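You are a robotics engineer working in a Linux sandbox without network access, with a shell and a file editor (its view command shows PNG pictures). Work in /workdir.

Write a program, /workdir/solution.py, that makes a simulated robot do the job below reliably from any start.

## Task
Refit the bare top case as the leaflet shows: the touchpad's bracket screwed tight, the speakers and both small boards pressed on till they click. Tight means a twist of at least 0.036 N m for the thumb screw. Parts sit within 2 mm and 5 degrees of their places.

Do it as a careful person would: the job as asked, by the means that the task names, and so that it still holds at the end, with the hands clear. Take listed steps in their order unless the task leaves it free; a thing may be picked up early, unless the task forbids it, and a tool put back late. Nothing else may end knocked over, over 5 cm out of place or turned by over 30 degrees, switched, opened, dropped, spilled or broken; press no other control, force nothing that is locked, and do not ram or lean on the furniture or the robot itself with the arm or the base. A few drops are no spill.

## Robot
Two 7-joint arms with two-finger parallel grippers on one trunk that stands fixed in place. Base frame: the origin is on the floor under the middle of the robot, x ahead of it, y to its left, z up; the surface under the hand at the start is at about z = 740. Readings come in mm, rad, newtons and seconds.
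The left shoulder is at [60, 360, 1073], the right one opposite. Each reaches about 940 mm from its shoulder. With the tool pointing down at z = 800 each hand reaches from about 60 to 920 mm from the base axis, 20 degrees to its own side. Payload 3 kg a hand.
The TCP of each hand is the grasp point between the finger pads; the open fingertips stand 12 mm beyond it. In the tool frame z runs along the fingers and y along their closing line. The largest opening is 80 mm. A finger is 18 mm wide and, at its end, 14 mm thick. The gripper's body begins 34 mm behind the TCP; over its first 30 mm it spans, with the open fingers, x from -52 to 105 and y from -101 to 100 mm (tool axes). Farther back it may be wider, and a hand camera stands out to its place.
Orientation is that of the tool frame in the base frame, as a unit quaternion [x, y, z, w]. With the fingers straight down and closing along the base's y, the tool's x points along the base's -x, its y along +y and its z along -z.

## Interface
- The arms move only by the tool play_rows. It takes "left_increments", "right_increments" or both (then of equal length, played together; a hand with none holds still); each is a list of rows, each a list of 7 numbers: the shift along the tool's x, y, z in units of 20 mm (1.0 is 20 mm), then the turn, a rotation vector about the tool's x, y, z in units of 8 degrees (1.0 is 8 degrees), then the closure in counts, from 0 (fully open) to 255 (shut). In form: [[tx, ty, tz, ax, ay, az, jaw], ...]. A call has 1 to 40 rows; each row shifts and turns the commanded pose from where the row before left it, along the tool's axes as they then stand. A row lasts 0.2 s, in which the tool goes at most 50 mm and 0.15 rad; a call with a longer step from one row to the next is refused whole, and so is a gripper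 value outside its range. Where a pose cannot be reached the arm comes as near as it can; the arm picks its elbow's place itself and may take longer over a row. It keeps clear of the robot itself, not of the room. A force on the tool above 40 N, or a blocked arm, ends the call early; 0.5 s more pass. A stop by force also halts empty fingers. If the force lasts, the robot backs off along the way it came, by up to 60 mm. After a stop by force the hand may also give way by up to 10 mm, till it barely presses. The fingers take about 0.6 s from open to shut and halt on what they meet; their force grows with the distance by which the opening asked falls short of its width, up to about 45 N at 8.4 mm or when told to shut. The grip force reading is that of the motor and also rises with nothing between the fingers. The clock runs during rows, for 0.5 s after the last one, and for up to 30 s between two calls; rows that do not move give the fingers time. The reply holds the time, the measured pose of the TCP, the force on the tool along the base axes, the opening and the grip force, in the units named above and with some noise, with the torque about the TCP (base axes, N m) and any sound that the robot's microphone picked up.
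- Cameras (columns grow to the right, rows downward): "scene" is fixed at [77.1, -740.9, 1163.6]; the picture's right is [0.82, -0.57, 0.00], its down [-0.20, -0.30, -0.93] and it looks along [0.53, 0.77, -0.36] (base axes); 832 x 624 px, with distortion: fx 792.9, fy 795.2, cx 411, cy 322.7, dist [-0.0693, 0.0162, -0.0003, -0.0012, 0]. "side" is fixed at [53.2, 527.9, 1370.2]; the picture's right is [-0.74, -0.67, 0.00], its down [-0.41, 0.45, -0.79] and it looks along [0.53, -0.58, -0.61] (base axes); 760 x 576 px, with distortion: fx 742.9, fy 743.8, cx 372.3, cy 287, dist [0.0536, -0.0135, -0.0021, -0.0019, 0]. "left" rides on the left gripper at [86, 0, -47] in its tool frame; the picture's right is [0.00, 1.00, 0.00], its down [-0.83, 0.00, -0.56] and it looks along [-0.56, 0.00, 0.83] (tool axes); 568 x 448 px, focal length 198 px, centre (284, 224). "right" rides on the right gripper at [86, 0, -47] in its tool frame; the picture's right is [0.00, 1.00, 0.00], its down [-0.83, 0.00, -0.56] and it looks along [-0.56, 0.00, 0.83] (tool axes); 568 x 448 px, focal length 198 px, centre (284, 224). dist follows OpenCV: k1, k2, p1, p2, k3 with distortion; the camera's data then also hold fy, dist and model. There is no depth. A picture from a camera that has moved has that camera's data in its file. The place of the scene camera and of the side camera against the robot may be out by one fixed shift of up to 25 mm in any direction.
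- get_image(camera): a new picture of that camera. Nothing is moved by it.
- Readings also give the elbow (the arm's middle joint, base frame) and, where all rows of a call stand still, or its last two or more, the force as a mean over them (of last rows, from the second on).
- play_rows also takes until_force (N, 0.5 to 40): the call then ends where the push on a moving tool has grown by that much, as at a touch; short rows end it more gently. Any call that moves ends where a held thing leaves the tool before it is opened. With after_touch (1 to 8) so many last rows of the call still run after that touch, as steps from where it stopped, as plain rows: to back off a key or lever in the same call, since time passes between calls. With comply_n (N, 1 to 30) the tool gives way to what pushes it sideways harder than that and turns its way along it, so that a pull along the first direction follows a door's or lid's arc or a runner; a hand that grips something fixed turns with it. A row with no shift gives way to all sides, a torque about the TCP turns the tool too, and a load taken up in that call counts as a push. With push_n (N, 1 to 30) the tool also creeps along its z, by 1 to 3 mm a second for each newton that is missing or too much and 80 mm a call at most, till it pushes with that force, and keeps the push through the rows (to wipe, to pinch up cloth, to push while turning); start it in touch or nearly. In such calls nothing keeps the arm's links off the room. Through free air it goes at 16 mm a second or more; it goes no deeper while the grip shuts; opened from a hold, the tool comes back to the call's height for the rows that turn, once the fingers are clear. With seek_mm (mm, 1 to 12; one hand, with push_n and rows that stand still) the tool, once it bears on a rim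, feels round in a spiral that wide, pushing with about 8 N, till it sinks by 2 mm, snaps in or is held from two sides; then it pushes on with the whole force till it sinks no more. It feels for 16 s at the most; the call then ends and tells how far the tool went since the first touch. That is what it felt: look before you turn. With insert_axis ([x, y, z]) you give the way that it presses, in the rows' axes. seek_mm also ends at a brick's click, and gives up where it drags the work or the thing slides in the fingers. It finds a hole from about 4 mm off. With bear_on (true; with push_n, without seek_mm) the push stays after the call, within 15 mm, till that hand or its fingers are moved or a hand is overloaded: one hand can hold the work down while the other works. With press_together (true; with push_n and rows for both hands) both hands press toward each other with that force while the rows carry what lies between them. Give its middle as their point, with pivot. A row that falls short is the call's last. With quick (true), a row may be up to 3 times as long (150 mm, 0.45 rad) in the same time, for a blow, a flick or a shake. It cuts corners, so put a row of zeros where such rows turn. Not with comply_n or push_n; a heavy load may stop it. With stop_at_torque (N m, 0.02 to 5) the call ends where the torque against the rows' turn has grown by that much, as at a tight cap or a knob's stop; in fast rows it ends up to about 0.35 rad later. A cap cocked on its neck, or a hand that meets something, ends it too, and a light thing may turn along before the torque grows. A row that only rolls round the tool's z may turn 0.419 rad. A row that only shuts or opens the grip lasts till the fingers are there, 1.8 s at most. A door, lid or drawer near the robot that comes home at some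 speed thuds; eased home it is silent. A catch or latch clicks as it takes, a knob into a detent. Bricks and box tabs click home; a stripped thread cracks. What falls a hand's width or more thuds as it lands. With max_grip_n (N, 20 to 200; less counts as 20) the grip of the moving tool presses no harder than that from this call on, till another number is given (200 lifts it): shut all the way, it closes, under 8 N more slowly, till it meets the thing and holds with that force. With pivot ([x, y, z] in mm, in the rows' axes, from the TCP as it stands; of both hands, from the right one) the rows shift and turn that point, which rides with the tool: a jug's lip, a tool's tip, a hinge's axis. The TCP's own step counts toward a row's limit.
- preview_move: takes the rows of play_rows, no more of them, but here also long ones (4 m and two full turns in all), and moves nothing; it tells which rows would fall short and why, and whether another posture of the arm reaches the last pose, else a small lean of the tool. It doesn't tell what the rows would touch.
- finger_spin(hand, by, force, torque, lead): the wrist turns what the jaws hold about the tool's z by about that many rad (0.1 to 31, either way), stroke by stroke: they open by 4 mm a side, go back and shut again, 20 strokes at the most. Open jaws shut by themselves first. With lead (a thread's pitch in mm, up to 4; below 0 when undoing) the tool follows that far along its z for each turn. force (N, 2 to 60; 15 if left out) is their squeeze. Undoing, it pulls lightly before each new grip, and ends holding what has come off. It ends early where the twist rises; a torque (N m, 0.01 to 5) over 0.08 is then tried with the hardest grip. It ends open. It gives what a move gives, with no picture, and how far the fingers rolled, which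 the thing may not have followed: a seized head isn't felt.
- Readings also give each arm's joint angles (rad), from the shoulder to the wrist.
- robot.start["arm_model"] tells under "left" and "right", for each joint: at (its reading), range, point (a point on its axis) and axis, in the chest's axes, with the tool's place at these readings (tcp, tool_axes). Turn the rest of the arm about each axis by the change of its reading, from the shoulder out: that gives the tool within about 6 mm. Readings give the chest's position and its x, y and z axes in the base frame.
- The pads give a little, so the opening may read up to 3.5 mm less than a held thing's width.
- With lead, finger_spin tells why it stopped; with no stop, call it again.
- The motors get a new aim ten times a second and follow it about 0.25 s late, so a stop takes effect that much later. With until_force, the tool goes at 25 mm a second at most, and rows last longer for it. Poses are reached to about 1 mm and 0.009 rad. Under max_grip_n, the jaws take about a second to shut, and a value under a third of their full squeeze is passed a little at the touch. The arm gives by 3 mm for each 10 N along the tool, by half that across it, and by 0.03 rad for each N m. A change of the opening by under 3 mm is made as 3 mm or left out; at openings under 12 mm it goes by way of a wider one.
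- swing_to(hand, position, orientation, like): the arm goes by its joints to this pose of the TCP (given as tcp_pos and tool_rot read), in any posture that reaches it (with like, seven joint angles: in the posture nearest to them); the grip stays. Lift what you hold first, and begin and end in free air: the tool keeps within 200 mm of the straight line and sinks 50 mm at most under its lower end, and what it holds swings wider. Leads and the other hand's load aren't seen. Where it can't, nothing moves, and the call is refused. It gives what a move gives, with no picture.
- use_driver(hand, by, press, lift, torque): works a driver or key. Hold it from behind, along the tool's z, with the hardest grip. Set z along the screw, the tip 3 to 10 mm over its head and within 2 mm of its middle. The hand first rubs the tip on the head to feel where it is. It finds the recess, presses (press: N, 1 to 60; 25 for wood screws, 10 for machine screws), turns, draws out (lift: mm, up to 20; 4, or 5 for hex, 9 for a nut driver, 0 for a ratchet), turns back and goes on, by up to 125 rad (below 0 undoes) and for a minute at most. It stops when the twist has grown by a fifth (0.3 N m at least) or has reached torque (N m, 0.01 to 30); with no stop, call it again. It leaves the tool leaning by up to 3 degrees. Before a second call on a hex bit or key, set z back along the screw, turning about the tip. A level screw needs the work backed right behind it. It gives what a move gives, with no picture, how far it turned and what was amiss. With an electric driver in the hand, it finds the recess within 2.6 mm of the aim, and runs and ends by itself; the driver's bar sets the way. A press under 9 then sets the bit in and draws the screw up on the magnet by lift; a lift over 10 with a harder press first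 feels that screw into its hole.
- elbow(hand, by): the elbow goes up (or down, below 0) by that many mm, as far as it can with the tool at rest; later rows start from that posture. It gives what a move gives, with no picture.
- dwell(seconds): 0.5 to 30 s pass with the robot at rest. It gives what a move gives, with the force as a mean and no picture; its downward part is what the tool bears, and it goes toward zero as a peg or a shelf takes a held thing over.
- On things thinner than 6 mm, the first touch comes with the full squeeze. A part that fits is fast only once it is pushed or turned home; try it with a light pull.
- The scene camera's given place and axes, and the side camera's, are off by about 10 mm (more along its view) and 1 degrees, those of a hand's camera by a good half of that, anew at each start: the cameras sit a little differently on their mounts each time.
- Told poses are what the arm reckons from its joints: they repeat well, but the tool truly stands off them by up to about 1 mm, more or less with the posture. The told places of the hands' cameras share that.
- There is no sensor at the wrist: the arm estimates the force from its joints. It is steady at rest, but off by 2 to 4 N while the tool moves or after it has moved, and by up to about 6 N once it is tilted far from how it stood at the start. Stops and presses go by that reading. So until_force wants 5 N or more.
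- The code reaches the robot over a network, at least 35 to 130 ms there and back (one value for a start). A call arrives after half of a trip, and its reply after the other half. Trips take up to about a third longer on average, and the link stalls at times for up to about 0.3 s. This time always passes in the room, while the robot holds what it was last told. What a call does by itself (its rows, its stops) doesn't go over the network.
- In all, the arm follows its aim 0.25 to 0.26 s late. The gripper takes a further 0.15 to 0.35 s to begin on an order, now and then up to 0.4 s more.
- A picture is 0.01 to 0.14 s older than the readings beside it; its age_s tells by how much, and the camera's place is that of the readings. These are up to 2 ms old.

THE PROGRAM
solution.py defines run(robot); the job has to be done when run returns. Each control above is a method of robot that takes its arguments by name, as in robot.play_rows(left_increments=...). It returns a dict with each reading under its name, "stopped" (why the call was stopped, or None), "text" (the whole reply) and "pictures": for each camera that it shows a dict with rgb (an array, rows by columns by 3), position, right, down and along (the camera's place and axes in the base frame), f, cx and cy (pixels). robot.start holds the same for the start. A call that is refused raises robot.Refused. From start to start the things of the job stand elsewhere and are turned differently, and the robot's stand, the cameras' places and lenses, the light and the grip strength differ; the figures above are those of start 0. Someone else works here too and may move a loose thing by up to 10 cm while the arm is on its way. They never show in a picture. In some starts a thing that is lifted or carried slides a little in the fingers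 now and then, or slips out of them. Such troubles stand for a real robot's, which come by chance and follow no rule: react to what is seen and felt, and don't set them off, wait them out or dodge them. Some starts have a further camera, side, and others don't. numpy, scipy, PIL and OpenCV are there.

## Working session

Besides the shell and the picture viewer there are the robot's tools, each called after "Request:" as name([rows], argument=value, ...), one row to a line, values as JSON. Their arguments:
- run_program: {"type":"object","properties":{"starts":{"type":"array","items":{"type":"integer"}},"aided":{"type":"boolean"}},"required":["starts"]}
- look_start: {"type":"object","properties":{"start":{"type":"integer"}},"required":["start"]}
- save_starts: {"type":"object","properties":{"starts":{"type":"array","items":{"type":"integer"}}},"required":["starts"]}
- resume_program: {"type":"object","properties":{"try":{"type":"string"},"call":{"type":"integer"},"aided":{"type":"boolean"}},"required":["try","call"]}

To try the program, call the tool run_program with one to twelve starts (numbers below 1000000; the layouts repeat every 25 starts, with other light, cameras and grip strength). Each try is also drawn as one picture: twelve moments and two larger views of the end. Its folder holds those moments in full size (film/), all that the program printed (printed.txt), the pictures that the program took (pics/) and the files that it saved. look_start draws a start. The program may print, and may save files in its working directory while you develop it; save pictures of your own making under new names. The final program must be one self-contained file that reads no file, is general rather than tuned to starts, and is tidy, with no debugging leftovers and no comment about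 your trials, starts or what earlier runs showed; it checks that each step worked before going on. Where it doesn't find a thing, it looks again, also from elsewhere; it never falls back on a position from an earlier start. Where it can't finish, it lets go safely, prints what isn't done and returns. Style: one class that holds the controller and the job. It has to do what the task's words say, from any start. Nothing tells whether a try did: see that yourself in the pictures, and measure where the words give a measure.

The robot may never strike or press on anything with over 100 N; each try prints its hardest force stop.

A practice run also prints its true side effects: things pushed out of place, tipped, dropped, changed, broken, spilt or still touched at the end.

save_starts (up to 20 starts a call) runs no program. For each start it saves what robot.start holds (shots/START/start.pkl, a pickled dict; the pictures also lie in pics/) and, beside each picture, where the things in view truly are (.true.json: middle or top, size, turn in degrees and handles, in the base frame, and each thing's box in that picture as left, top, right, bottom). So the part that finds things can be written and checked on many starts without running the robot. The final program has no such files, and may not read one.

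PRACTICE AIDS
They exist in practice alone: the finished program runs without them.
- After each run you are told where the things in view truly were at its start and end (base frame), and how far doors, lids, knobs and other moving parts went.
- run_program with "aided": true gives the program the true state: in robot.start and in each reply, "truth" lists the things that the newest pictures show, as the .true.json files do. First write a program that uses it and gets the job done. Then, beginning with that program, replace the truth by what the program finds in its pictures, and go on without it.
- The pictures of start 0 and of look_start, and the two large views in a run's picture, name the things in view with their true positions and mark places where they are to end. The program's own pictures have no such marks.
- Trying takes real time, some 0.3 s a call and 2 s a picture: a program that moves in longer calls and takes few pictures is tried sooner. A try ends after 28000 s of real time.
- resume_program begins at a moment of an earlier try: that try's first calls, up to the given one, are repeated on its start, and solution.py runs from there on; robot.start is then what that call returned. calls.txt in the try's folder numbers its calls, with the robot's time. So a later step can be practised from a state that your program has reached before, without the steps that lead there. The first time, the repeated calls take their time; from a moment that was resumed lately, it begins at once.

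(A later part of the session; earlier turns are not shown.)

View /workdir/pics/a.png

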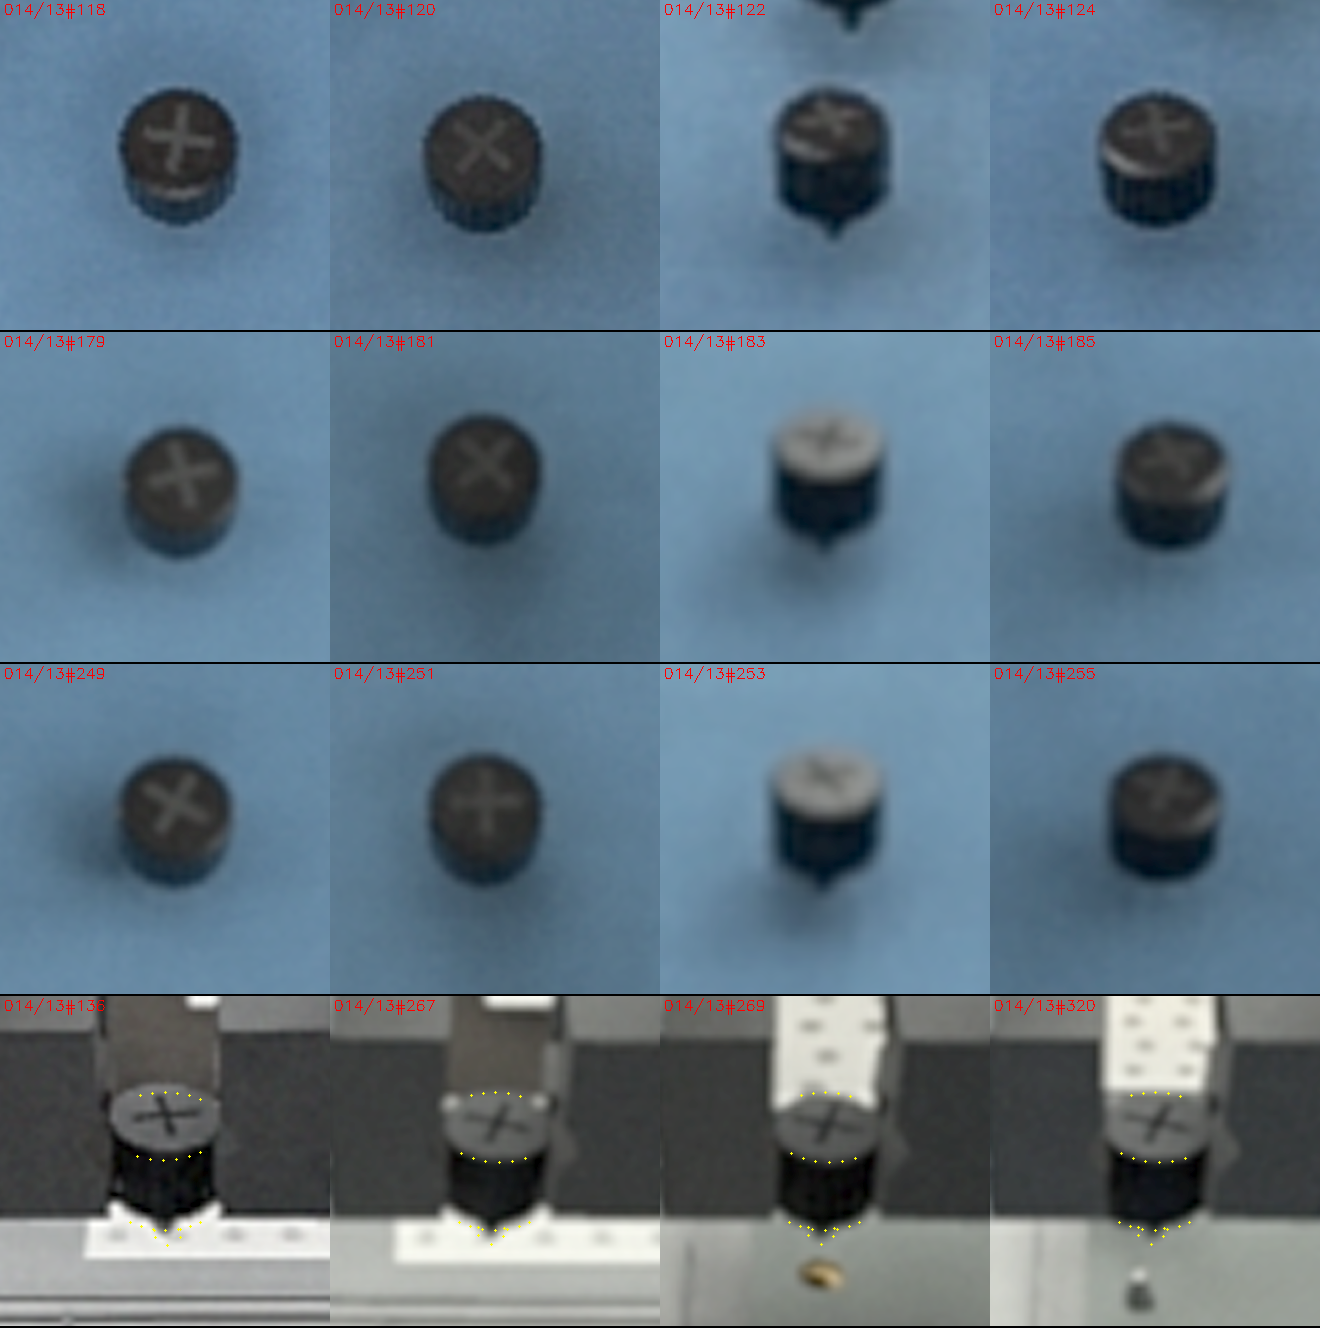

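```bash
cd /workdir/runs/014_start13; awk '$1>=640' log.txt | cut -c1-200 | grep -v "image left\|image right\| settle \|  fit CASE\| [lr] 1 <\| r 10 <.* w 8\.\| l 10 <.* w 8\.\|w 80.0\|w 79.5" | grep -v "confirm\|recognise [a-z]\|fit_screw\|refit_\|fit HEAD\|make_room\|  lift\|come_down\|=15\|install\|line_up\|release\|press_home\|fit_part" | cut -c1-170 | awk '$1>=840' | head -150
```

```text
 844.4    recognise -> <25.6 -384.9 2.5 y-0.1 t0.2> 
 844.4   plan screw<25.6 -384.9 2.5 y-0.1 t0.2> [24] [[<-68.2 -54.5 10.5 y0.0 t0.0> 0]] -> plan(right c2.8 w9.6 <-68.2 -54.5 10.5 y0.0 t0.0>) 
 844.4   pick screw<25.6 -384.9 2.5 y-0.1 t0.2> plan(right c2.8 w9.6 <-68.2 -54.5 10.5 y0.0 t0.0>)
 844.4    #424 r 3 <25.0 -385.0 38.4 y45.5 t0.3> w 14.2 F [0.2, -1.4, 0.3]  
 846.8     fit screw <25.6 -384.9 2.5 y-0.1 t0.2> [4] [1.  1.  1.  0.1 0.1 0.1] [4] [10] -> [<25.6 -384.8 2.6 y-0.1 t0.2> 0.71] 
 846.8     fit screw <25.6 -384.8 2.6 y-0.1 t0.2> [.] [6] [1.50 1.50] [10] -> [<25.7 -384.8 2.6 y-0.1 t0.2> 0.74] 
 846.8      #426 r 3 <25.3 -385.3 24.1 y45.4 t0.2> w 14.2 F [0.6, -0.4, 2.1]  
 852.1     #432 r 5 <26.5 -385.2 13.5 y45.4 t0.3> w 14.2 F [-0.3, -0.4, 0.2] until_force=6 
 853.7    #433 r 3 <26.2 -384.8 13.4 y45.4 t0.2> w 8.7 F [0.5, -0.1, -0.2]  
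 856.7     #435 r 2 <25.8 -384.8 38.0 y45.4 t0.2> w 8.7 F [0.4, 0.0, -0.5]  
 857.8    #436 r 17 <-69.8 -55.7 46.9 y0.3 t0.3> w 8.4 F [0.3, -1.2, 0.6]  
 861.8     fit screw <-70.2 -55.6 35.9 y0.3 t0.2> [.] [0.3 0.1 0.3 0.2 0.3 0.2] [1.50 1.50] -> [<-70.2 -55.6 35.9 y0.3 t0.2> 0.73] 
 861.8     fit screw <-70.2 -55.6 35.9 y0.3 t0.2> [.] [3.01 0.1  3.01 0.2  5.   0.2 ] [7] -> [<-68.9 -55.6 34.9 y0.3 t1.1> 0.78] 
 861.8    #438 r 4 <-67.7 -54.9 25.8 y0.3 t0.3> w 8.4 F [1.2, -0.9, -0.5]  
 863.3     fit screw <-68.1 -54.9 14.9 y0.3 t0.2> [.] [0.3 0.1 0.3 0.2 0.3 0.2] [1.50 1.50] -> [<-68.0 -54.9 15.0 y0.3 t0.2> 0.64] 
 863.3     fit screw <-68.1 -54.9 14.9 y0.3 t0.2> [.] [3.01 0.1  3.01 0.2  5.   0.2 ] [7] -> [<-67.3 -54.9 14.4 y0.3 t0.7> 0.65] 
 866.7   #444 r 7 <-67.6 -54.2 20.9 y-0.2 t0.5> w 8.4 F [1.0, 0.1, 0.6] until_force=6 stopped in row 7 (right hand): FORCE
 868.7   run_down 
 868.7    #445 r 2 <-67.7 -54.7 21.0 y-45.2 t0.2> w 8.4 F [1.5, 1.9, -0.1]  
 943.6   tighten screw<-67.9 -54.1 10.0 y-0.3 t0.3>
 943.6    #464 r 3 <-67.7 -54.8 21.2 y-45.0 t0.4> w 15.4 F [-0.2, 0.6, 0.0]  
 945.0    #465 r 12 <-68.0 -54.9 20.8 y43.2 t0.5> w 15.4 F [1.8, -1.4, 0.7]  
 955.5    #467 r 12 <-67.2 -54.8 18.8 y42.5 t0.6> w 15.7 F [1.0, -0.7, -0.7]  
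 971.9    #469 r 4 <-68.9 -55.0 44.8 y18.8 t0.7> w 15.7 F [1.8, -0.7, -1.7]  
 973.3   tighten -> True 
 973.3   head_height right <-68.2 -54.5 10.5 y0.0 t0.0>
 973.3    #470 r 3 <-25.8 -39.4 50.5 y19.9 t0.1> w 79.8 F [0.3, -1.2, 0.1]  
 974.6    #472 r 18 <-102.1 -24.7 50.3 y139.9 t0.2> w 79.8 F [1.4, 0.9, -0.1]  
 978.9   head_height -> 7.10 
 978.9  fasten -> True 
 978.9 persist -> True 
 978.9 persist left speaker f
 978.9   plan speaker<-134.7 301.1 5.9 y174.1 t0.1> [36] [[<-68.0 105.0 0.2 y0.0 t0.0> 0]] -> plan(right c3.4 w16.5 <-68.0 105.0 0.2 y0.0 t0.0>) 
 978.9   examine speaker<-134.7 301.1 5.9 y174.1 t0.1> right
 978.9    #474 r 10 <-175.9 317.0 46.0 y159.9 t0.2> w 79.8 F [2.4, -2.3, 0.8]  
 982.0    #476 r 12 <-133.1 301.4 45.0 y79.8 t0.1> w 79.8 F [0.1, 0.5, 0.0]  
 985.1    recognise -> <-136.7 299.9 5.3 y174.2 t0.7> 
 985.1   plan speaker<-136.7 299.9 5.3 y174.2 t0.7> [36] [[<-68.0 105.0 0.2 y0.0 t0.0> 0]] -> plan(right c2.4 w16.5 <-68.0 105.0 0.2 y0.0 t0.0>) 
 985.1   pick speaker<-136.7 299.9 5.3 y174.2 t0.7> plan(right c2.4 w16.5 <-68.0 105.0 0.2 y0.0 t0.0>)
 985.1    #478 r 3 <-137.0 300.1 47.7 y84.0 t0.9> w 24.4 F [1.9, -0.8, 0.2]  
 987.0     fit speaker <-136.7 299.9 5.3 y174.2 t0.7> [. . .] [6] [4] [10] -> [<-136.7 299.9 5.3 y174.3 t0.5> 0.81] 
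 987.0     fit speaker <-136.7 299.9 5.3 y174.3 t0.5> [.] [6] [1.50 1.50] [10] -> [<-136.7 300.0 5.3 y174.3 t0.5> 0.84] 
 987.0      #480 r 3 <-137.6 300.4 32.7 y84.0 t0.8> w 24.4 F [1.1, -0.5, 1.6]  
 990.7     #484 r 5 <-136.0 300.3 22.9 y84.0 t0.8> w 24.4 F [-0.4, 0.8, 0.6] until_force=6 
 992.3     #485 r 2 <-136.0 300.2 21.7 y84.0 t0.8> w 24.4 F [-0.1, 1.2, 1.2] until_force=6 
 993.3    #486 r 3 <-136.0 300.2 21.7 y84.0 t0.8> w 15.9 F [-0.1, 1.3, 1.0]  
 996.3     #488 r 2 <-136.4 300.6 46.4 y84.0 t0.8> w 15.9 F [0.8, -1.2, 0.9]  
 997.3     #489 r 9 <-69.5 104.9 42.8 y89.8 t0.3> w 15.9 F [0.8, 0.5, -0.1]  
 999.8      fit speaker <-69.6 104.6 26.3 y-0.2 t0.1> [.] [0.1 0.3 0.3 0.3 0.2 0.2] [1.50 1.50] -> [<-69.7 104.7 26.3 y-0.2 t0.0> 0.79] 
 999.8      fit speaker <-69.6 104.6 26.3 y-0.2 t0.1> [.] [0.1  3.01 3.01 5.   0.2  0.2 ] [7] -> [<-69.6 105.4 25.9 y-0.1 t0.6> 0.80] 
 999.8     #491 r 3 <-67.5 105.7 27.3 y89.8 t0.3> w 15.9 F [1.2, 0.3, 0.9]  
1001.2      fit speaker <-67.6 105.5 10.8 y-0.3 t0.0> [.] [0.1 0.3 0.3 0.3 0.2 0.2] [1.50 1.50] -> [<-67.7 105.5 10.8 y-0.3 t0.1> 0.82] 
1001.2      fit speaker <-67.6 105.5 10.8 y-0.3 t0.0> [.] [0.1  3.   3.   5.   0.2  0.21] [7] -> [<-67.7 105.9 10.6 y-0.3 t0.4> 0.82] 
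1006.1    #499 r 7 <-68.1 105.7 23.3 y90.4 t0.3> w 15.9 F [1.0, -0.2, -0.1] until_force=6 stopped in row 4 (right hand): FORCE
1007.6    height_over <-68.0 105.0 0.2 y0.0 t0.0> -> 6.66 
1007.6    push right 10
1007.6     #500 r 8 <-68.4 105.2 17.8 y90.2 t0.5> w 15.9 F [-3.4, -3.5, 9.7] push_n=10 
1009.8    height_over <-68.0 105.0 0.2 y0.0 t0.0> -> 1.17 
1009.8    height_over <-68.0 105.0 0.2 y0.0 t0.0> -> 1.17 
1009.8    #501 r 15 <-68.8 105.5 16.5 y90.3 t0.2> w 15.9 F [-2.1, -2.0, 4.1] until_force=16 heard: snap | stopped in row 9 (right hand): FORCE
1012.1    #502 r 3 <-68.8 105.5 16.5 y90.3 t0.2> w 24.9 F [1.1, -0.2, 1.5]  
1014.1    #503 r 4 <-68.0 105.3 41.8 y90.3 t0.2> w 24.9 F [0.4, 0.9, 0.3]  
1015.5   examine speaker<-69.0 105.4 0.1 y0.2 t0.1> right
1015.5    #504 r 3 <-76.0 150.5 40.5 y99.7 t0.2> w 79.8 F [-0.6, 0.0, 0.6]  
1017.3    #506 r 18 <-26.7 90.4 40.5 y-20.0 t0.2> w 79.8 F [0.5, -1.1, -1.5]  
1021.6    recognise -> <-69.1 105.9 0.2 y-0.0 t0.5> 
1021.6   sits speaker<-69.1 105.9 0.2 y-0.0 t0.5> <-68.0 105.0 0.2 y0.0 t0.0> -> True 
1021.6 persist -> True 
1021.6 persist right speaker f
1021.6   plan speaker<-134.1 201.7 4.8 y7.9 t0.1> [36] [[<-68.0 -105.0 0.2 y0.0 t0.0> 0]] -> plan(left c3.2 w16.5 <-68.0 -105.0 0.2 y0.0 t0.0>) 
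1021.6   examine speaker<-134.1 201.7 4.8 y7.9 t0.1> left
1021.6    #508 r 15 <-227.2 -397.8 227.4 y19.5 t0.2> w 79.8 F [0.2, 0.5, -0.8]  
1032.7    recognise -> <-134.5 201.5 5.4 y7.9 t0.2> 
1032.7   plan speaker<-134.5 201.5 5.4 y7.9 t0.2> [36] [[<-68.0 -105.0 0.2 y0.0 t0.0> 0]] -> plan(left c2.2 w16.5 <-68.0 -105.0 0.2 y0.0 t0.0>) 
1032.7   pick speaker<-134.5 201.5 5.4 y7.9 t0.2> plan(left c2.2 w16.5 <-68.0 -105.0 0.2 y0.0 t0.0>)
1032.7    #513 l 10 <-134.0 201.4 48.6 y-82.5 t0.6> w 24.9 F [1.4, 1.9, -2.6]  
1035.4     fit speaker <-134.5 201.5 5.4 y7.9 t0.2> [. . .] [6] [4] [10] -> [<-134.5 201.5 5.3 y7.8 t0.1> 0.85] 
1035.4     fit speaker <-134.5 201.5 5.3 y7.8 t0.1> [.] [6] [1.50 1.50] [10] -> [<-134.5 201.6 5.3 y7.8 t0.1> 0.89] 
1035.4      #515 l 3 <-134.4 201.6 31.6 y-82.5 t0.6> w 24.9 F [-0.4, 2.1, -3.1]  
1036.8     #516 l 5 <-134.5 200.8 22.5 y-82.5 t0.6> w 24.9 F [-0.7, 0.7, -1.3] until_force=6 
1038.4    #517 l 3 <-134.5 200.9 22.4 y-82.5 t0.5> w 15.9 F [-0.1, 0.9, -0.9]  
1041.4     #519 l 2 <-134.4 201.2 47.1 y-82.5 t0.5> w 15.9 F [-0.3, 1.6, -3.0]  
1042.4     #520 l 13 <-69.7 -105.8 41.3 y-89.8 t0.5> w 15.9 F [-0.7, 1.1, -2.5]  
1045.6      fit speaker <-69.8 -105.0 24.1 y0.0 t0.5> [.] [0.1 0.3 0.3 0.3 0.2 0.2] [1.50 1.50] -> [<-69.8 -105.3 24.4 y0.0 t0.5> 0.84] 
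1045.6      fit speaker <-69.8 -105.0 24.1 y0.0 t0.5> [.] [0.1  3.01 3.01 5.   0.2  0.2 ] [7] -> [<-69.8 -104.7 24.7 y0.1 t1.4> 0.89] 
1045.6     #522 l 3 <-67.6 -106.4 28.8 y-90.4 t0.3> w 15.9 F [0.2, 1.9, -1.9]  
1047.0      fit speaker <-67.7 -106.0 11.9 y-0.3 t0.2> [.] [0.1 0.3 0.3 0.3 0.2 0.2] [1.50 1.50] -> [<-67.7 -106.0 12.0 y-0.3 t0.2> 0.86] 
1047.0      fit speaker <-67.7 -106.0 11.9 y-0.3 t0.2> [.] [0.1 3.  3.  5.  0.2 0.2] [7] -> [<-67.7 -105.4 12.2 y-0.2 t0.8> 0.90] 
1052.0    #530 l 7 <-68.3 -105.4 23.3 y-90.3 t0.2> w 15.9 F [1.4, 1.5, -2.2] until_force=6 stopped in row 4 (left hand): FORCE
1053.5    height_over <-68.0 -105.0 0.2 y0.0 t0.0> -> 6.20 
1053.5    push left 10
1053.5     #531 l 8 <-68.7 -105.6 18.1 y-90.2 t0.3> w 15.9 F [-5.6, 5.2, 8.9] push_n=10 
1055.7    height_over <-68.0 -105.0 0.2 y0.0 t0.0> -> 0.99 
1055.7    height_over <-68.0 -105.0 0.2 y0.0 t0.0> -> 0.99 
1055.7    #532 l 15 <-69.3 -105.7 17.1 y-90.2 t0.3> w 15.9 F [-3.5, 2.8, -0.6] until_force=16 heard: snap | stopped in row 8 (left hand): FORCE
1057.8    #533 l 3 <-69.3 -105.7 17.0 y-90.2 t0.3> w 24.9 F [-0.5, 2.4, -2.0]  
1059.9    #534 l 4 <-67.9 -105.4 42.1 y-90.2 t0.3> w 24.9 F [-1.1, 1.3, -1.8]  
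1061.2   examine speaker<-69.4 -105.3 0.2 y0.0 t0.2> left
1067.2    recognise -> <-69.3 -105.5 0.4 y0.2 t0.8> 
1067.2   sits speaker<-69.3 -105.5 0.4 y0.2 t0.8> <-68.0 -105.0 0.2 y0.0 t0.0> -> True 
1067.2 persist -> True 
1067.2 persist power button board f
1067.2   plan power<-10.9 -215.2 3.1 y-0.6 t1.3> [18] [[<-31.1 105.0 2.0 y0.0 t0.0> 0]] -> plan(right c1.7 w12 <-31.1 105.0 2.0 y0.0 t0.0>) 
1067.2   examine power<-10.9 -215.2 3.1 y-0.6 t1.3> right
1071.3    #540 r 11 <31.6 -200.0 43.2 y19.9 t0.2> w 79.8 F [-0.6, 0.6, -0.4]  
1074.1    #542 r 18 <-44.6 -186.5 44.0 y140.0 t0.1> w 79.8 F [-0.6, -0.3, 1.4]  
1078.4     find_part power [. .] [4] 752.38 [10] -> [<-10.8 -214.9 2.7 y0.2 t0.1> 0.70] 
1078.4    recognise -> <-10.8 -214.9 2.7 y0.2 t0.1> 
1078.4   plan power<-10.8 -214.9 2.7 y0.2 t0.1> [18] [[<-31.1 105.0 2.0 y0.0 t0.0> 0]] -> plan(right c0.5 w12 <-31.1 105.0 2.0 y0.0 t0.0>) 
1078.4   pick power<-10.8 -214.9 2.7 y0.2 t0.1> plan(right c0.5 w12 <-31.1 105.0 2.0 y0.0 t0.0>)
1078.4    #544 r 9 <-9.9 -210.6 43.8 y89.8 t0.0> w 20.3 F [-1.1, 1.1, 1.9]  
1081.7     fit power <-10.8 -214.9 2.7 y0.2 t0.1> [. . .] [6] [4] [10] -> [<-10.8 -214.9 2.7 y0.2 t0.1> 0.67] 
1081.7     fit power <-10.8 -214.9 2.7 y0.2 t0.1> [.] [6] [1.50 1.50] [10] -> [<-11.1 -214.9 2.7 y0.2 t0.1> 0.73] 
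1081.7      #546 r 3 <-10.2 -210.9 28.3 y89.8 t0.0> w 20.3 F [0.5, -0.2, 1.7]  
1087.1     #552 r 5 <-11.3 -210.6 17.9 y89.8 t0.0> w 20.3 F [1.0, -2.0, 2.5] until_force=6 
1088.7    #553 r 3 <-11.3 -210.6 17.8 y89.8 t0.0> w 11.0 F [0.6, -1.7, 2.4]  
1091.7     #555 r 2 <-10.6 -210.4 43.0 y89.8 t0.0> w 11.0 F [-0.3, -0.1, 0.3]  
1092.7     #556 r 13 <-29.4 109.3 43.1 y89.9 t0.4> w 11.0 F [1.5, -0.2, 0.6]  
1095.9      fit power <-29.3 105.1 27.8 y0.0 t0.3> [.] [0.1 0.3 0.3 0.3 0.2 0.2] [1.50 1.50] -> [<-29.3 105.1 27.8 y0.1 t0.3> 0.25] 
1095.9      fit power <-29.3 105.1 27.8 y0.0 t0.3> [.] [0.1  3.01 3.01 5.   0.2  0.2 ] [7] -> [<-29.4 105.2 25.1 y0.0 t3.5> 0.81] 
1095.9     #558 r 3 <-31.5 110.2 28.5 y89.8 t2.8> w 11.0 F [2.1, 0.8, 2.8]  
1097.2      fit power <-31.5 105.2 10.8 y-0.2 t0.4> [.] [0.1  0.31 0.31 0.3  0.21 0.21] [1.50 1.50] -> [<-31.5 105.1 10.8 y-0.2 t0.4> 0.66] 
1097.2      fit power <-31.5 105.2 10.8 y-0.2 t0.4> [.] [0.1  3.15 3.15 5.   0.21 0.21] [7] -> [<-31.5 105.3 11.2 y-0.2 t1.9> 0.78] 
1102.2    #566 r 6 <-30.6 111.1 20.9 y90.2 t4.9> w 11.0 F [-0.1, -1.6, 3.8] until_force=6 stopped in row 6 (right hand): FORCE
1104.0    height_over <-31.1 105.0 2.0 y0.0 t0.0> -> 1.81 
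1104.0    height_over <-31.1 105.0 2.0 y0.0 t0.0> -> 1.81 
1104.0    height_over <-31.1 105.0 2.0 y0.0 t0.0> -> 1.81 
1104.0    #567 r 15 <-30.7 111.1 20.5 y90.2 t4.5> w 11.0 F [-0.5, -2.0, 5.3] until_force=16 stopped in row 10 (right hand): FORCE
1106.6    #568 r 15 <-30.9 111.1 17.8 y90.3 t4.5> w 11.0 F [0.0, -1.0, 3.7] until_force=26 heard: snap | stopped in row 14 (right hand): FORCE
1110.0    #569 r 3 <-30.9 110.2 17.3 y90.2 t4.6> w 20.0 F [0.8, 0.5, 1.4]  
1111.4    #570 r 4 <-30.9 110.6 42.6 y90.2 t4.6> w 20.0 F [0.5, 0.0, 0.6]  
1112.8   examine power<-30.9 105.6 0.7 y0.2 t0.3> right
1118.7    recognise -> <-30.8 105.4 1.3 y-0.1 t0.7> 
1118.7   sits power<-30.8 105.4 1.3 y-0.1 t0.7> <-31.1 105.0 2.0 y0.0 t0.0> -> True 
1118.7 persist -> True 
1118.7 persist port board f
1118.7   plan port<-11.1 -304.2 3.9 y-0.0 t0.7> [18] [[<-31.1 -105.0 2.0 y0.0 t0.0> 0]] -> plan(right c1.8 w13 <-31.1 -105.0 2.0 y0.0 t0.0>) 
1118.7   examine port<-11.1 -304.2 3.9 y-0.0 t0.7> right
1126.0     find_part port [. .] [4] 751.88 [10] -> [<-10.9 -304.3 3.1 y-0.1 t0.2> 0.67] 
1126.0    recognise -> <-10.9 -304.3 3.1 y-0.1 t0.2> 
1126.0   plan port<-10.9 -304.3 3.1 y-0.1 t0.2> [18] [[<-31.1 -105.0 2.0 y0.0 t0.0> 0]] -> plan(right c0.7 w13 <-31.1 -105.0 2.0 y0.0 t0.0>) 
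1126.0   pick port<-10.9 -304.3 3.1 y-0.1 t0.2> plan(right c0.7 w13 <-31.1 -105.0 2.0 y0.0 t0.0>)
1126.0    #579 r 9 <-11.0 -311.9 43.3 y89.8 t0.3> w 21.2 F [1.2, 0.1, 0.4]  
1129.4     fit port <-10.9 -304.3 3.1 y-0.1 t0.2> [. . .] [6] [4] [10] -> [<-11.0 -304.4 2.9 y-0.1 t0.3> 0.69] 
1129.4     fit port <-11.0 -304.4 2.9 y-0.1 t0.3> [.] [6] [1.50 1.50] [10] -> [<-11.0 -304.5 2.9 y-0.1 t0.3> 0.79] 
1129.4      #581 r 3 <-10.6 -311.3 28.2 y89.8 t0.5> w 21.2 F [0.7, -0.1, -0.2]  
1134.8     #587 r 5 <-10.7 -311.6 18.7 y89.8 t0.5> w 21.2 F [-1.2, 1.3, 2.5] until_force=6 
1136.3    #588 r 3 <-10.9 -311.2 18.7 y89.8 t0.5> w 11.9 F [-0.8, 0.6, 2.5]  
1139.3     #590 r 2 <-10.9 -311.0 43.4 y89.7 t0.5> w 11.9 F [0.1, 0.9, -1.2]  
1140.3     #591 r 9 <-30.0 -112.3 43.0 y90.1 t0.2> w 11.9 F [1.1, -1.5, 0.4]  
```

```bash
cd /workdir/runs/014_start12; grep -h "fit screw.*0.1 .*0.2\|!! .*missed\|recognise ->\|40 N (\|set_down <\| 9 <.*FORCE" log.txt | cut -c1-190 | awk '$1>150' | head -70
```

```text
 158.4    recognise -> <-50.3 0.1 -3.9 y0.1 t0.2> 
 165.4    recognise -> <-44.5 250.0 3.8 y-3.0 t0.1> 
 201.2    recognise -> <-50.3 -0.1 3.4 y0.2 t0.2> 
 210.8    recognise -> <7.0 7.0 8.4 y-0.0 t0.1> 
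 226.4     fit screw <-31.4 54.1 35.9 y-0.0 t0.3> [.] [0.3 0.1 0.3 0.2 0.3 0.2] [1.50 1.50] -> [<-31.2 54.1 36.2 y-0.0 t0.4> 0.62] 
 226.4     fit screw <-31.4 54.1 35.9 y-0.0 t0.3> [.] [3.  0.1 3.  0.2 5.  0.2] [7] -> [<-30.3 54.1 35.7 y-0.0 t1.6> 0.80] 
 226.4   set_down <-175.0 30.0 3.7 y-90.0 t0.0>
 231.3    #131 l 9 <-173.8 29.8 14.0 y-89.8 t0.2> w 8.5 F [0.5, 0.0, 1.7] until_force=6 stopped in row 7 (left hand): FORCE
 245.4    recognise -> <-173.7 29.9 3.1 y-0.0 t0.1> 
 263.2     fit screw <-31.5 54.5 34.7 y-0.0 t0.3> [.] [0.3 0.1 0.3 0.2 0.3 0.2] [1.50 1.50] -> [<-31.5 54.5 34.8 y-0.0 t0.3> 0.10] 
 263.2     fit screw <-31.5 54.5 34.7 y-0.0 t0.3> [.] [3.  0.1 3.  0.2 5.  0.2] [7] -> [<-30.2 54.5 34.9 y-0.0 t1.0> 0.74] 
 263.2   set_down <-175.0 30.0 3.7 y-90.0 t0.0>
 268.1    #156 l 9 <-174.8 29.4 13.2 y-89.8 t0.2> w 8.7 F [-0.7, 0.8, 0.0] until_force=6 stopped in row 9 (left hand): FORCE
 282.2    recognise -> <-171.6 29.8 0.4 y0.8 t90.0> 
 318.4     set_down <-175.0 30.0 3.7 y90.0 t0.0>
 328.8      #190 r 9 <-174.5 29.4 13.8 y89.9 t0.1> w 8.3 F [-0.8, 1.3, 2.8] until_force=6 stopped in row 7 (right hand): FORCE
 342.8    recognise -> <-174.2 27.8 3.1 y-0.0 t0.1> 
 353.0    #208 r 3 <-174.3 27.6 13.6 y89.8 t0.3> w 8.5 F [-1.8, -0.8, 0.7]  stopped in row 1 (right hand): the force on the tool passed its limit at 40 N (the readings are from after the sto
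 360.1     fit screw <-32.0 55.1 34.9 y0.2 t0.3> [.] [0.3 0.1 0.3 0.2 0.3 0.2] [1.50 1.50] -> [<-31.9 55.1 35.1 y0.2 t0.3> 0.79] 
 360.1     fit screw <-32.0 55.1 34.9 y0.2 t0.3> [.] [3.  0.1 3.  0.2 5.  0.2] [7] -> [<-30.8 55.1 34.4 y0.2 t0.8> 0.88] 
 361.8     fit screw <-32.0 55.2 14.8 y0.0 t0.3> [.] [0.3 0.1 0.3 0.2 0.3 0.2] [1.50 1.50] -> [<-32.0 55.2 14.8 y0.0 t0.3> 0.58] 
 361.8     fit screw <-32.0 55.2 14.8 y0.0 t0.3> [.] [3.  0.1 3.  0.2 5.  0.2] [7] -> [<-31.0 55.2 13.9 y0.0 t3.0> 0.72] 
 364.4   set_down <-175.0 30.0 3.7 y90.0 t0.0>
 369.1    #219 r 9 <-175.3 29.4 13.5 y90.2 t0.3> w 8.5 F [-0.6, -0.9, 0.4] until_force=6 stopped in row 7 (right hand): FORCE
 383.0    recognise -> <-175.1 29.4 3.0 y-0.2 t0.1> 
 385.9     fit screw <-175.1 29.4 3.0 y-0.2 t0.1> [4] [1.  1.  1.  0.1 0.1 0.1] [4] [10] -> [<-175.1 29.4 3.0 y-0.2 t0.1> 0.70] 
 400.8     fit screw <-32.8 54.1 35.6 y0.3 t0.2> [.] [0.3 0.1 0.3 0.2 0.3 0.2] [1.50 1.50] -> [<-32.8 54.1 35.5 y0.3 t0.2> 0.17] 
 400.8     fit screw <-32.8 54.1 35.6 y0.3 t0.2> [.] [3.01 0.1  3.01 0.2  5.   0.2 ] [7] -> [<-31.5 54.1 36.0 y0.3 t2.1> 0.86] 
 400.8   set_down <-175.0 30.0 3.7 y90.0 t0.0>
 406.1    #244 r 9 <-175.3 29.5 13.0 y90.3 t0.4> w 8.5 F [-0.7, 0.0, -0.6] until_force=6 stopped in row 8 (right hand): FORCE
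 420.1    recognise -> <-180.3 30.5 0.3 y-1.0 t90.0> 
 433.0    pick !! RuntimeError('the fingers have missed it')
 433.0   set_aside !! RuntimeError('the fingers have missed it')
 433.0  fasten !! RuntimeError('the fingers have missed it')
 445.1    recognise -> <-179.1 30.3 0.2 y179.8 t90.0> 
 447.2      fit screw <-179.1 30.3 0.2 y179.8 t90.0> [4] [1.  1.  1.  3.1 0.1 0.1] [4] [10] -> [<-179.1 30.4 0.2 y-179.9 t90.0> 0.67] 
 478.4     set_down <-175.0 30.0 3.7 y-90.0 t0.0>
 488.8      #294 l 9 <-175.2 30.2 13.6 y-89.4 t0.2> w 8.5 F [0.1, 0.7, 0.4] until_force=6 stopped in row 7 (left hand): FORCE
 502.3    recognise -> <-174.9 30.3 3.1 y-0.2 t0.1> 
 505.2     fit screw <-174.9 30.3 3.1 y-0.2 t0.1> [4] [1.  1.  1.  0.1 0.1 0.1] [4] [10] -> [<-175.0 30.3 3.2 y-0.2 t0.1> 0.75] 
 520.1     fit screw <-32.8 54.6 35.4 y0.2 t0.2> [.] [0.3 0.1 0.3 0.2 0.3 0.2] [1.50 1.50] -> [<-32.7 54.6 35.6 y0.2 t0.2> 0.15] 
 520.1     fit screw <-32.8 54.6 35.4 y0.2 t0.2> [.] [3.  0.1 3.  0.2 5.  0.2] [7] -> [<-32.2 54.6 36.5 y0.2 t1.8> 0.67] 
 520.1   set_down <-175.0 30.0 3.7 y-90.0 t0.0>
 525.0    #319 l 9 <-175.0 29.7 13.1 y-89.8 t0.0> w 8.5 F [-0.4, -1.8, 0.0] until_force=6 stopped in row 7 (left hand): FORCE
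 538.6    recognise -> <-176.2 19.3 0.5 y-85.2 t89.9> 
 575.0     set_down <-175.0 30.0 3.7 y90.0 t0.0>
 585.4      #356 r 9 <-174.7 31.2 13.1 y89.7 t0.3> w 8.5 F [-0.8, -0.6, 0.1] until_force=6 stopped in row 7 (right hand): FORCE
 599.4    recognise -> <-175.1 31.8 2.6 y-0.2 t0.1> 
 602.3     fit screw <-175.1 31.8 2.6 y-0.2 t0.1> [4] [1.  1.  1.  0.1 0.1 0.1] [4] [10] -> [<-175.0 31.8 2.6 y-0.2 t0.1> 0.72] 
 617.1     fit screw <-32.4 54.3 34.8 y0.0 t0.3> [.] [0.3 0.1 0.3 0.2 0.3 0.2] [1.50 1.50] -> [<-32.4 54.3 34.7 y0.0 t0.3> 0.19] 
 617.1     fit screw <-32.4 54.3 34.8 y0.0 t0.3> [.] [3.  0.1 3.  0.2 5.  0.2] [7] -> [<-31.2 54.3 35.3 y0.0 t2.1> 0.86] 
 617.1   set_down <-175.0 30.0 3.7 y90.0 t0.0>
 622.0    #381 r 9 <-175.0 30.7 12.7 y89.7 t0.3> w 8.7 F [0.0, -1.3, -0.2] until_force=6 stopped in row 9 (right hand): FORCE
 636.3    recognise -> <-175.5 28.5 1.4 y-144.6 t46.0> 
 653.3    set_down <-150.0 30.0 3.7 y-90.0 t0.0>
 657.4     #404 r 9 <-150.2 33.7 12.8 y90.1 t46.2> w 8.7 F [-1.5, 0.7, -1.5] until_force=6 stopped in row 8 (right hand): FORCE
 673.7    recognise -> <-150.2 30.3 3.3 y-0.2 t0.1> 
 677.6     fit screw <-150.2 30.3 3.3 y-0.2 t0.1> [4] [1.  1.  1.  0.1 0.1 0.1] [4] [10] -> [<-150.1 30.3 3.1 y-0.2 t0.0> 0.67] 
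 677.6     fit screw <-150.1 30.3 3.1 y-0.2 t0.0> [.] [6] [1.50 1.50] [10] -> [<-150.0 30.2 3.0 y-0.2 t0.0> 0.65] 
 693.6     fit screw <-33.0 54.5 35.6 y0.2 t0.3> [.] [0.3 0.1 0.3 0.2 0.3 0.2] [1.50 1.50] -> [<-32.8 54.5 35.9 y0.2 t0.3> 0.57] 
 693.6     fit screw <-33.0 54.5 35.6 y0.2 t0.3> [.] [3.  0.1 3.  0.2 5.  0.2] [7] -> [<-31.7 54.5 35.4 y0.2 t1.2> 0.83] 
 693.6   set_down <-175.0 30.0 3.7 y90.0 t0.0>
 698.5    #430 r 9 <-174.9 30.2 13.1 y89.7 t0.3> w 8.7 F [-1.0, -1.3, 1.0] until_force=6 stopped in row 8 (right hand): FORCE
```

```bash
cd /workdir/runs/014_start13; awk '$1>=1140' log.txt | cut -c1-200 | grep -v "image left\|image right\| settle \|  fit CASE\| [lr] 1 <\|w 80.0\|w 79.[58]" | grep -v "confirm\|recognise [a-z]\|fit_screw\|refit_\|fit HEAD\|make_room\|  lift\|come_down\|=15\|install\|line_up\|release\|press_home\|0.1  3\.\| 3 <\| 2 <\| 4 <" | cut -c1-170  | head -90; grep -n "image" log.txt | tail -22 | awk '{print $3}' | tr '\n' ' '
```

```text
1140.3     #591 r 9 <-30.0 -112.3 43.0 y90.1 t0.2> w 11.9 F [1.1, -1.5, 0.4]  
1142.7      fit port <-30.0 -105.0 27.3 y-0.1 t0.3> [.] [0.1 0.3 0.3 0.3 0.2 0.2] [1.50 1.50] -> [<-30.0 -105.1 27.0 y-0.1 t0.3> 0.59] 
1142.7      fit port <-30.0 -105.0 27.3 y-0.1 t0.3> [.] [0.1 3.  3.  5.  0.2 0.2] [7] -> [<-30.0 -106.0 27.1 y-0.1 t2.1> 0.75] 
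1144.0      fit port <-29.6 -104.7 11.1 y-0.2 t0.2> [.] [0.1  0.31 0.31 0.3  0.21 0.21] [1.50 1.50] -> [<-29.6 -104.7 11.2 y-0.2 t0.2> 0.67] 
1149.2    #601 r 6 <-30.8 -110.8 19.6 y89.9 t1.9> w 11.9 F [0.5, 1.2, 2.8] until_force=6 stopped in row 6 (right hand): FORCE
1151.0    height_over <-31.1 -105.0 2.0 y0.0 t0.0> -> 1.51 
1151.0    height_over <-31.1 -105.0 2.0 y0.0 t0.0> -> 1.51 
1151.0    height_over <-31.1 -105.0 2.0 y0.0 t0.0> -> 1.51 
1151.0    #602 r 15 <-31.0 -110.6 17.7 y90.0 t1.5> w 11.9 F [-0.8, -0.3, 0.7] until_force=16 heard: snap | stopped in row 8 (right hand): FORCE
1156.0   examine port<-30.9 -104.8 1.6 y-0.0 t0.5> right
1161.9     fit_part port <-30.9 -104.8 1.6 y-0.0 t0.5> [. .] [10] -> [<-30.8 -104.4 1.9 y0.1 t0.4> 0.74] 
1161.9    recognise -> <-30.8 -104.4 1.9 y0.1 t0.4> 
1161.9   sits port<-30.8 -104.4 1.9 y0.1 t0.4> <-31.1 -105.0 2.0 y0.0 t0.0> -> True 
1161.9 persist -> True 
1161.9 persist support bar f
1161.9   plan bar<-105.8 -274.2 2.2 y1.7 t1.0> [180] [[<46.0 0.0 1.0 y0.0 t0.0> 0]] -> plan(right c1.5 w16 <46.0 0.0 1.0 y0.0 t0.0>) 
1161.9   examine bar<-105.8 -274.2 2.2 y1.7 t1.0> right
1168.3     fit_part bar <-105.8 -274.2 2.2 y1.7 t1.0> [. .] [10] -> [<-105.1 -274.2 3.8 y2.0 t5.6> 0.64] 
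1168.3     find_part bar [. .] [4] 751.20 [10] -> [<-105.1 -274.2 3.8 y2.0 t5.7> 0.64] 
1168.3    recognise -> <-105.1 -274.2 3.8 y2.0 t5.7> 
1168.3   sits bar<-105.1 -274.2 3.8 y2.0 t5.7> <46.0 0.0 1.0 y0.0 t0.0> -> False 
1168.3   plan bar<-105.1 -274.2 3.8 y2.0 t5.7> [180] [[<46.0 0.0 1.0 y0.0 t0.0> 0]] -> plan(right c1.1 w16 <46.0 0.0 1.0 y0.0 t0.0>) 
1168.3   pick bar<-105.1 -274.2 3.8 y2.0 t5.7> plan(right c1.1 w16 <46.0 0.0 1.0 y0.0 t0.0>)
1171.0     fit bar <-105.1 -274.2 3.8 y2.0 t5.7> [. . .] [6] [4] [10] -> [<-105.1 -274.6 3.8 y2.1 t6.4> 0.69] 
1171.0     fit bar <-105.1 -274.6 3.8 y2.1 t6.4> [.] [6] [1.50 1.50] [10] -> [<-105.1 -274.6 3.8 y2.1 t6.3> 0.83] 
1176.3     #621 r 5 <-107.3 -275.2 18.7 y91.9 t6.4> w 24.1 F [0.5, -0.3, 0.6] until_force=6 
1181.9     #625 r 13 <46.6 -1.0 40.2 y90.0 t0.5> w 15.1 F [-0.3, -1.0, 1.9]  
1185.1      fit bar <46.6 -0.6 25.2 y-0.0 t0.2> [.] [0.1 0.3 0.3 0.3 0.2 0.2] [1.50 1.50] -> [<46.5 -0.5 25.2 y-0.3 t0.1> 0.33] 
1186.4      fit bar <46.8 -0.7 11.7 y-0.4 t0.3> [.] [0.1 0.3 0.3 0.3 0.2 0.2] [1.50 1.50] -> [<46.8 -0.7 11.7 y-0.4 t0.3> 0.50] 
1186.4      fit bar <46.8 -0.7 11.7 y-0.4 t0.3> [.] [0.12 3.   3.   5.   0.23 0.2 ] [7] -> [<46.8 -0.7 11.8 y-0.4 t0.3> 0.51] 
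1191.4    #635 r 7 <46.3 -0.8 17.1 y90.5 t0.4> w 15.1 F [1.3, 1.1, 1.6] until_force=6 stopped in row 7 (right hand): FORCE
1193.3    height_over <46.0 0.0 1.0 y0.0 t0.0> -> 1.38 
1193.3    height_over <46.0 0.0 1.0 y0.0 t0.0> -> 1.38 
1193.3    height_over <46.0 0.0 1.0 y0.0 t0.0> -> 1.38 
1196.1   examine bar<46.2 -0.3 2.4 y0.1 t0.2> right
1201.9     fit_part bar <46.2 -0.3 2.4 y0.1 t0.2> [. .] [10] -> [<46.3 0.5 1.6 y0.2 t5.0> 0.73] 
1201.9    recognise -> <46.3 0.5 1.6 y0.2 t5.0> 
1201.9   sits bar<46.3 0.5 1.6 y0.2 t5.0> <46.0 0.0 1.0 y0.0 t0.0> -> False 
1201.9   plan bar<46.3 0.5 1.6 y0.2 t5.0> [180] [[<45.9 0.0 1.0 y0.0 t0.0> 0]] -> plan(right c2.8 w16 <45.9 0.0 1.0 y0.0 t0.0>) 
1201.9   examine bar<46.3 0.5 1.6 y0.2 t5.0> right
1207.5     fit_part bar <46.3 0.5 1.6 y0.2 t5.0> [. .] [10] -> [<46.1 0.8 1.6 y0.2 t5.3> 0.66] 
1207.5     find_part bar [. .] [4] 751.47 [10] -> [<46.0 0.9 1.5 y0.1 t3.8> 0.66] 
1207.5    recognise -> <46.1 0.8 1.6 y0.2 t5.3> 
1207.5   sits bar<46.1 0.8 1.6 y0.2 t5.3> <46.0 0.0 1.0 y0.0 t0.0> -> False 
1207.5   plan bar<46.1 0.8 1.6 y0.2 t5.3> [180] [[<45.9 0.0 1.0 y0.0 t0.0> 0]] -> plan(right c2.9 w16 <45.9 0.0 1.0 y0.0 t0.0>) 
1207.5   pick bar<46.1 0.8 1.6 y0.2 t5.3> plan(right c2.9 w16 <45.9 0.0 1.0 y0.0 t0.0>)
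1210.6     fit bar <46.1 0.8 1.6 y0.2 t5.3> [. . .] [6] [4] [10] -> [<46.2 0.6 1.6 y0.3 t5.7> 0.66] 
1210.6     fit bar <46.2 0.6 1.6 y0.3 t5.7> [.] [6] [1.50 1.50] [10] -> [<46.3 0.5 1.5 y0.3 t5.7> 0.73] 
1215.9     #654 r 5 <46.1 0.5 16.0 y90.2 t5.6> w 24.4 F [-0.3, -1.0, 1.1] until_force=6 
1222.7      fit bar <46.5 -0.5 26.4 y-0.5 t0.3> [.] [0.1 0.3 0.3 0.3 0.2 0.2] [1.50 1.50] -> [<46.6 -0.4 26.7 y-0.4 t0.3> 0.26] 
1224.0      fit bar <47.5 -0.8 12.6 y-0.1 t0.3> [.] [0.1 0.3 0.3 0.3 0.2 0.2] [1.50 1.50] -> [<47.3 -0.7 12.6 y-0.1 t0.3> 0.61] 
1224.0      fit bar <47.5 -0.8 12.6 y-0.1 t0.3> [.] [0.11 3.   3.   5.   0.22 0.2 ] [7] -> [<47.4 -0.7 14.8 y-0.3 t0.8> 0.51] 
1228.9    #668 r 7 <46.8 1.0 16.5 y90.2 t0.5> w 14.8 F [1.6, -0.9, 2.0] until_force=6 stopped in row 7 (right hand): FORCE
1230.9    height_over <46.0 0.0 1.0 y0.0 t0.0> -> 0.09 
1230.9    height_over <46.0 0.0 1.0 y0.0 t0.0> -> 0.09 
1230.9    height_over <46.0 0.0 1.0 y0.0 t0.0> -> 0.09 
1233.9   examine bar<46.5 0.3 1.1 y-0.1 t0.2> right
1239.7     fit_part bar <46.5 0.3 1.1 y-0.1 t0.2> [. .] [10] -> [<46.5 0.8 1.6 y-0.1 t5.0> 0.67] 
1239.7     find_part bar [. .] [4] 751.57 [10] -> [<46.5 1.0 1.5 y-0.2 t4.9> 0.67] 
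1239.7    recognise -> <46.5 1.0 1.5 y-0.2 t4.9> 
1239.7   sits bar<46.5 1.0 1.5 y-0.2 t4.9> <46.0 0.0 1.0 y0.0 t0.0> -> False 
1239.7   plan bar<46.5 1.0 1.5 y-0.2 t4.9> [180] [[<46.0 -0.0 1.0 y0.0 t0.0> 0]] -> plan(right c2.8 w16 <46.0 -0.0 1.0 y0.0 t0.0>) 
1239.7   examine bar<46.5 1.0 1.5 y-0.2 t4.9> right
1246.4     fit_part bar <46.5 1.0 1.5 y-0.2 t4.9> [. .] [10] -> [<46.5 0.4 1.5 y-0.0 t7.3> 0.63] 
1246.4     find_part bar [. .] [4] 751.57 [10] -> [<46.5 0.6 1.4 y-0.1 t6.2> 0.63] 
1246.4    recognise -> <46.5 0.4 1.5 y-0.0 t7.3> 
1246.4   sits bar<46.5 0.4 1.5 y-0.0 t7.3> <46.0 0.0 1.0 y0.0 t0.0> -> False 
1246.4   plan bar<46.5 0.4 1.5 y-0.0 t7.3> [180] [[<46.0 -0.0 1.0 y0.0 t0.0> 0]] -> None 
1246.4   set_aside bar<46.5 0.4 1.5 y-0.0 t7.3>
1246.4    plan bar<46.5 0.4 1.5 y-0.0 t7.3> [180] [52] -> None 
1246.4   set_aside !! RuntimeError('no grip reaches the part')
1246.4   plan bar<46.5 0.4 1.5 y-0.0 t7.3> [180] [[<46.0 -0.0 1.0 y0.0 t0.0> 0]] -> None 
1246.4   examine bar<46.5 0.4 1.5 y-0.0 t7.3> None
1253.3     fit_part bar <46.5 0.4 1.5 y-0.0 t7.3> [. .] [10] -> [<46.6 0.9 1.2 y-0.1 t5.7> 0.75] 
1253.3    recognise -> <46.6 0.9 1.2 y-0.1 t5.7> 
1253.3   sits bar<46.6 0.9 1.2 y-0.1 t5.7> <46.0 0.0 1.0 y0.0 t0.0> -> False 
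1253.3   plan bar<46.6 0.9 1.2 y-0.1 t5.7> [180] [[<46.0 -0.0 1.0 y0.0 t0.0> 0]] -> plan(right c4.6 w16 <46.0 -0.0 1.0 y0.0 t0.0>) 
1253.3   pick bar<46.6 0.9 1.2 y-0.1 t5.7> plan(right c4.6 w16 <46.0 -0.0 1.0 y0.0 t0.0>)
1253.3    #683 r 19 <44.8 -23.2 41.2 y89.8 t5.8> w 23.8 F [0.4, -0.3, 1.2]  
1258.0     fit bar <46.6 0.9 1.2 y-0.1 t5.7> [. . .] [6] [4] [10] -> [<46.5 0.4 1.4 y0.0 t5.7> 0.73] 
1258.0     fit bar <46.5 0.4 1.4 y0.0 t5.7> [.] [6] [1.50 1.50] [10] -> [<46.4 0.3 1.4 y0.0 t5.8> 0.75] 
1260.2     #687 r 5 <45.0 -24.3 15.7 y89.8 t5.5> w 23.8 F [1.0, -0.1, 1.5] until_force=6 
1267.0      fit bar <46.1 0.7 26.1 y-0.2 t0.2> [.] [0.1 0.3 0.3 0.3 0.2 0.2] [1.50 1.50] -> [<46.0 0.6 26.0 y-0.3 t0.2> 0.44] 
1268.3      fit bar <45.8 0.4 12.9 y-0.2 t0.1> [.] [0.1 0.3 0.3 0.3 0.2 0.2] [1.50 1.50] -> [<45.8 0.4 13.0 y-0.4 t0.2> 0.51] 
1268.3      fit bar <45.8 0.4 12.9 y-0.2 t0.1> [.] [0.11 3.01 3.01 5.   0.21 0.2 ] [7] -> [<45.8 0.3 14.4 y-0.4 t0.9> 0.55] 
1273.2    #701 r 7 <46.4 -25.1 16.5 y90.4 t0.4> w 15.1 F [1.6, 0.4, 3.5] until_force=6 stopped in row 7 (right hand): FORCE
1275.1    height_over <46.0 0.0 1.0 y0.0 t0.0> -> 1.04 
1275.1    height_over <46.0 0.0 1.0 y0.0 t0.0> -> 1.04 
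1275.1    height_over <46.0 0.0 1.0 y0.0 t0.0> -> 1.04 
1278.1   examine bar<46.3 -0.6 2.0 y0.1 t0.2> right
image image image image image image image image image image image image image image image image image image image image image image 
```

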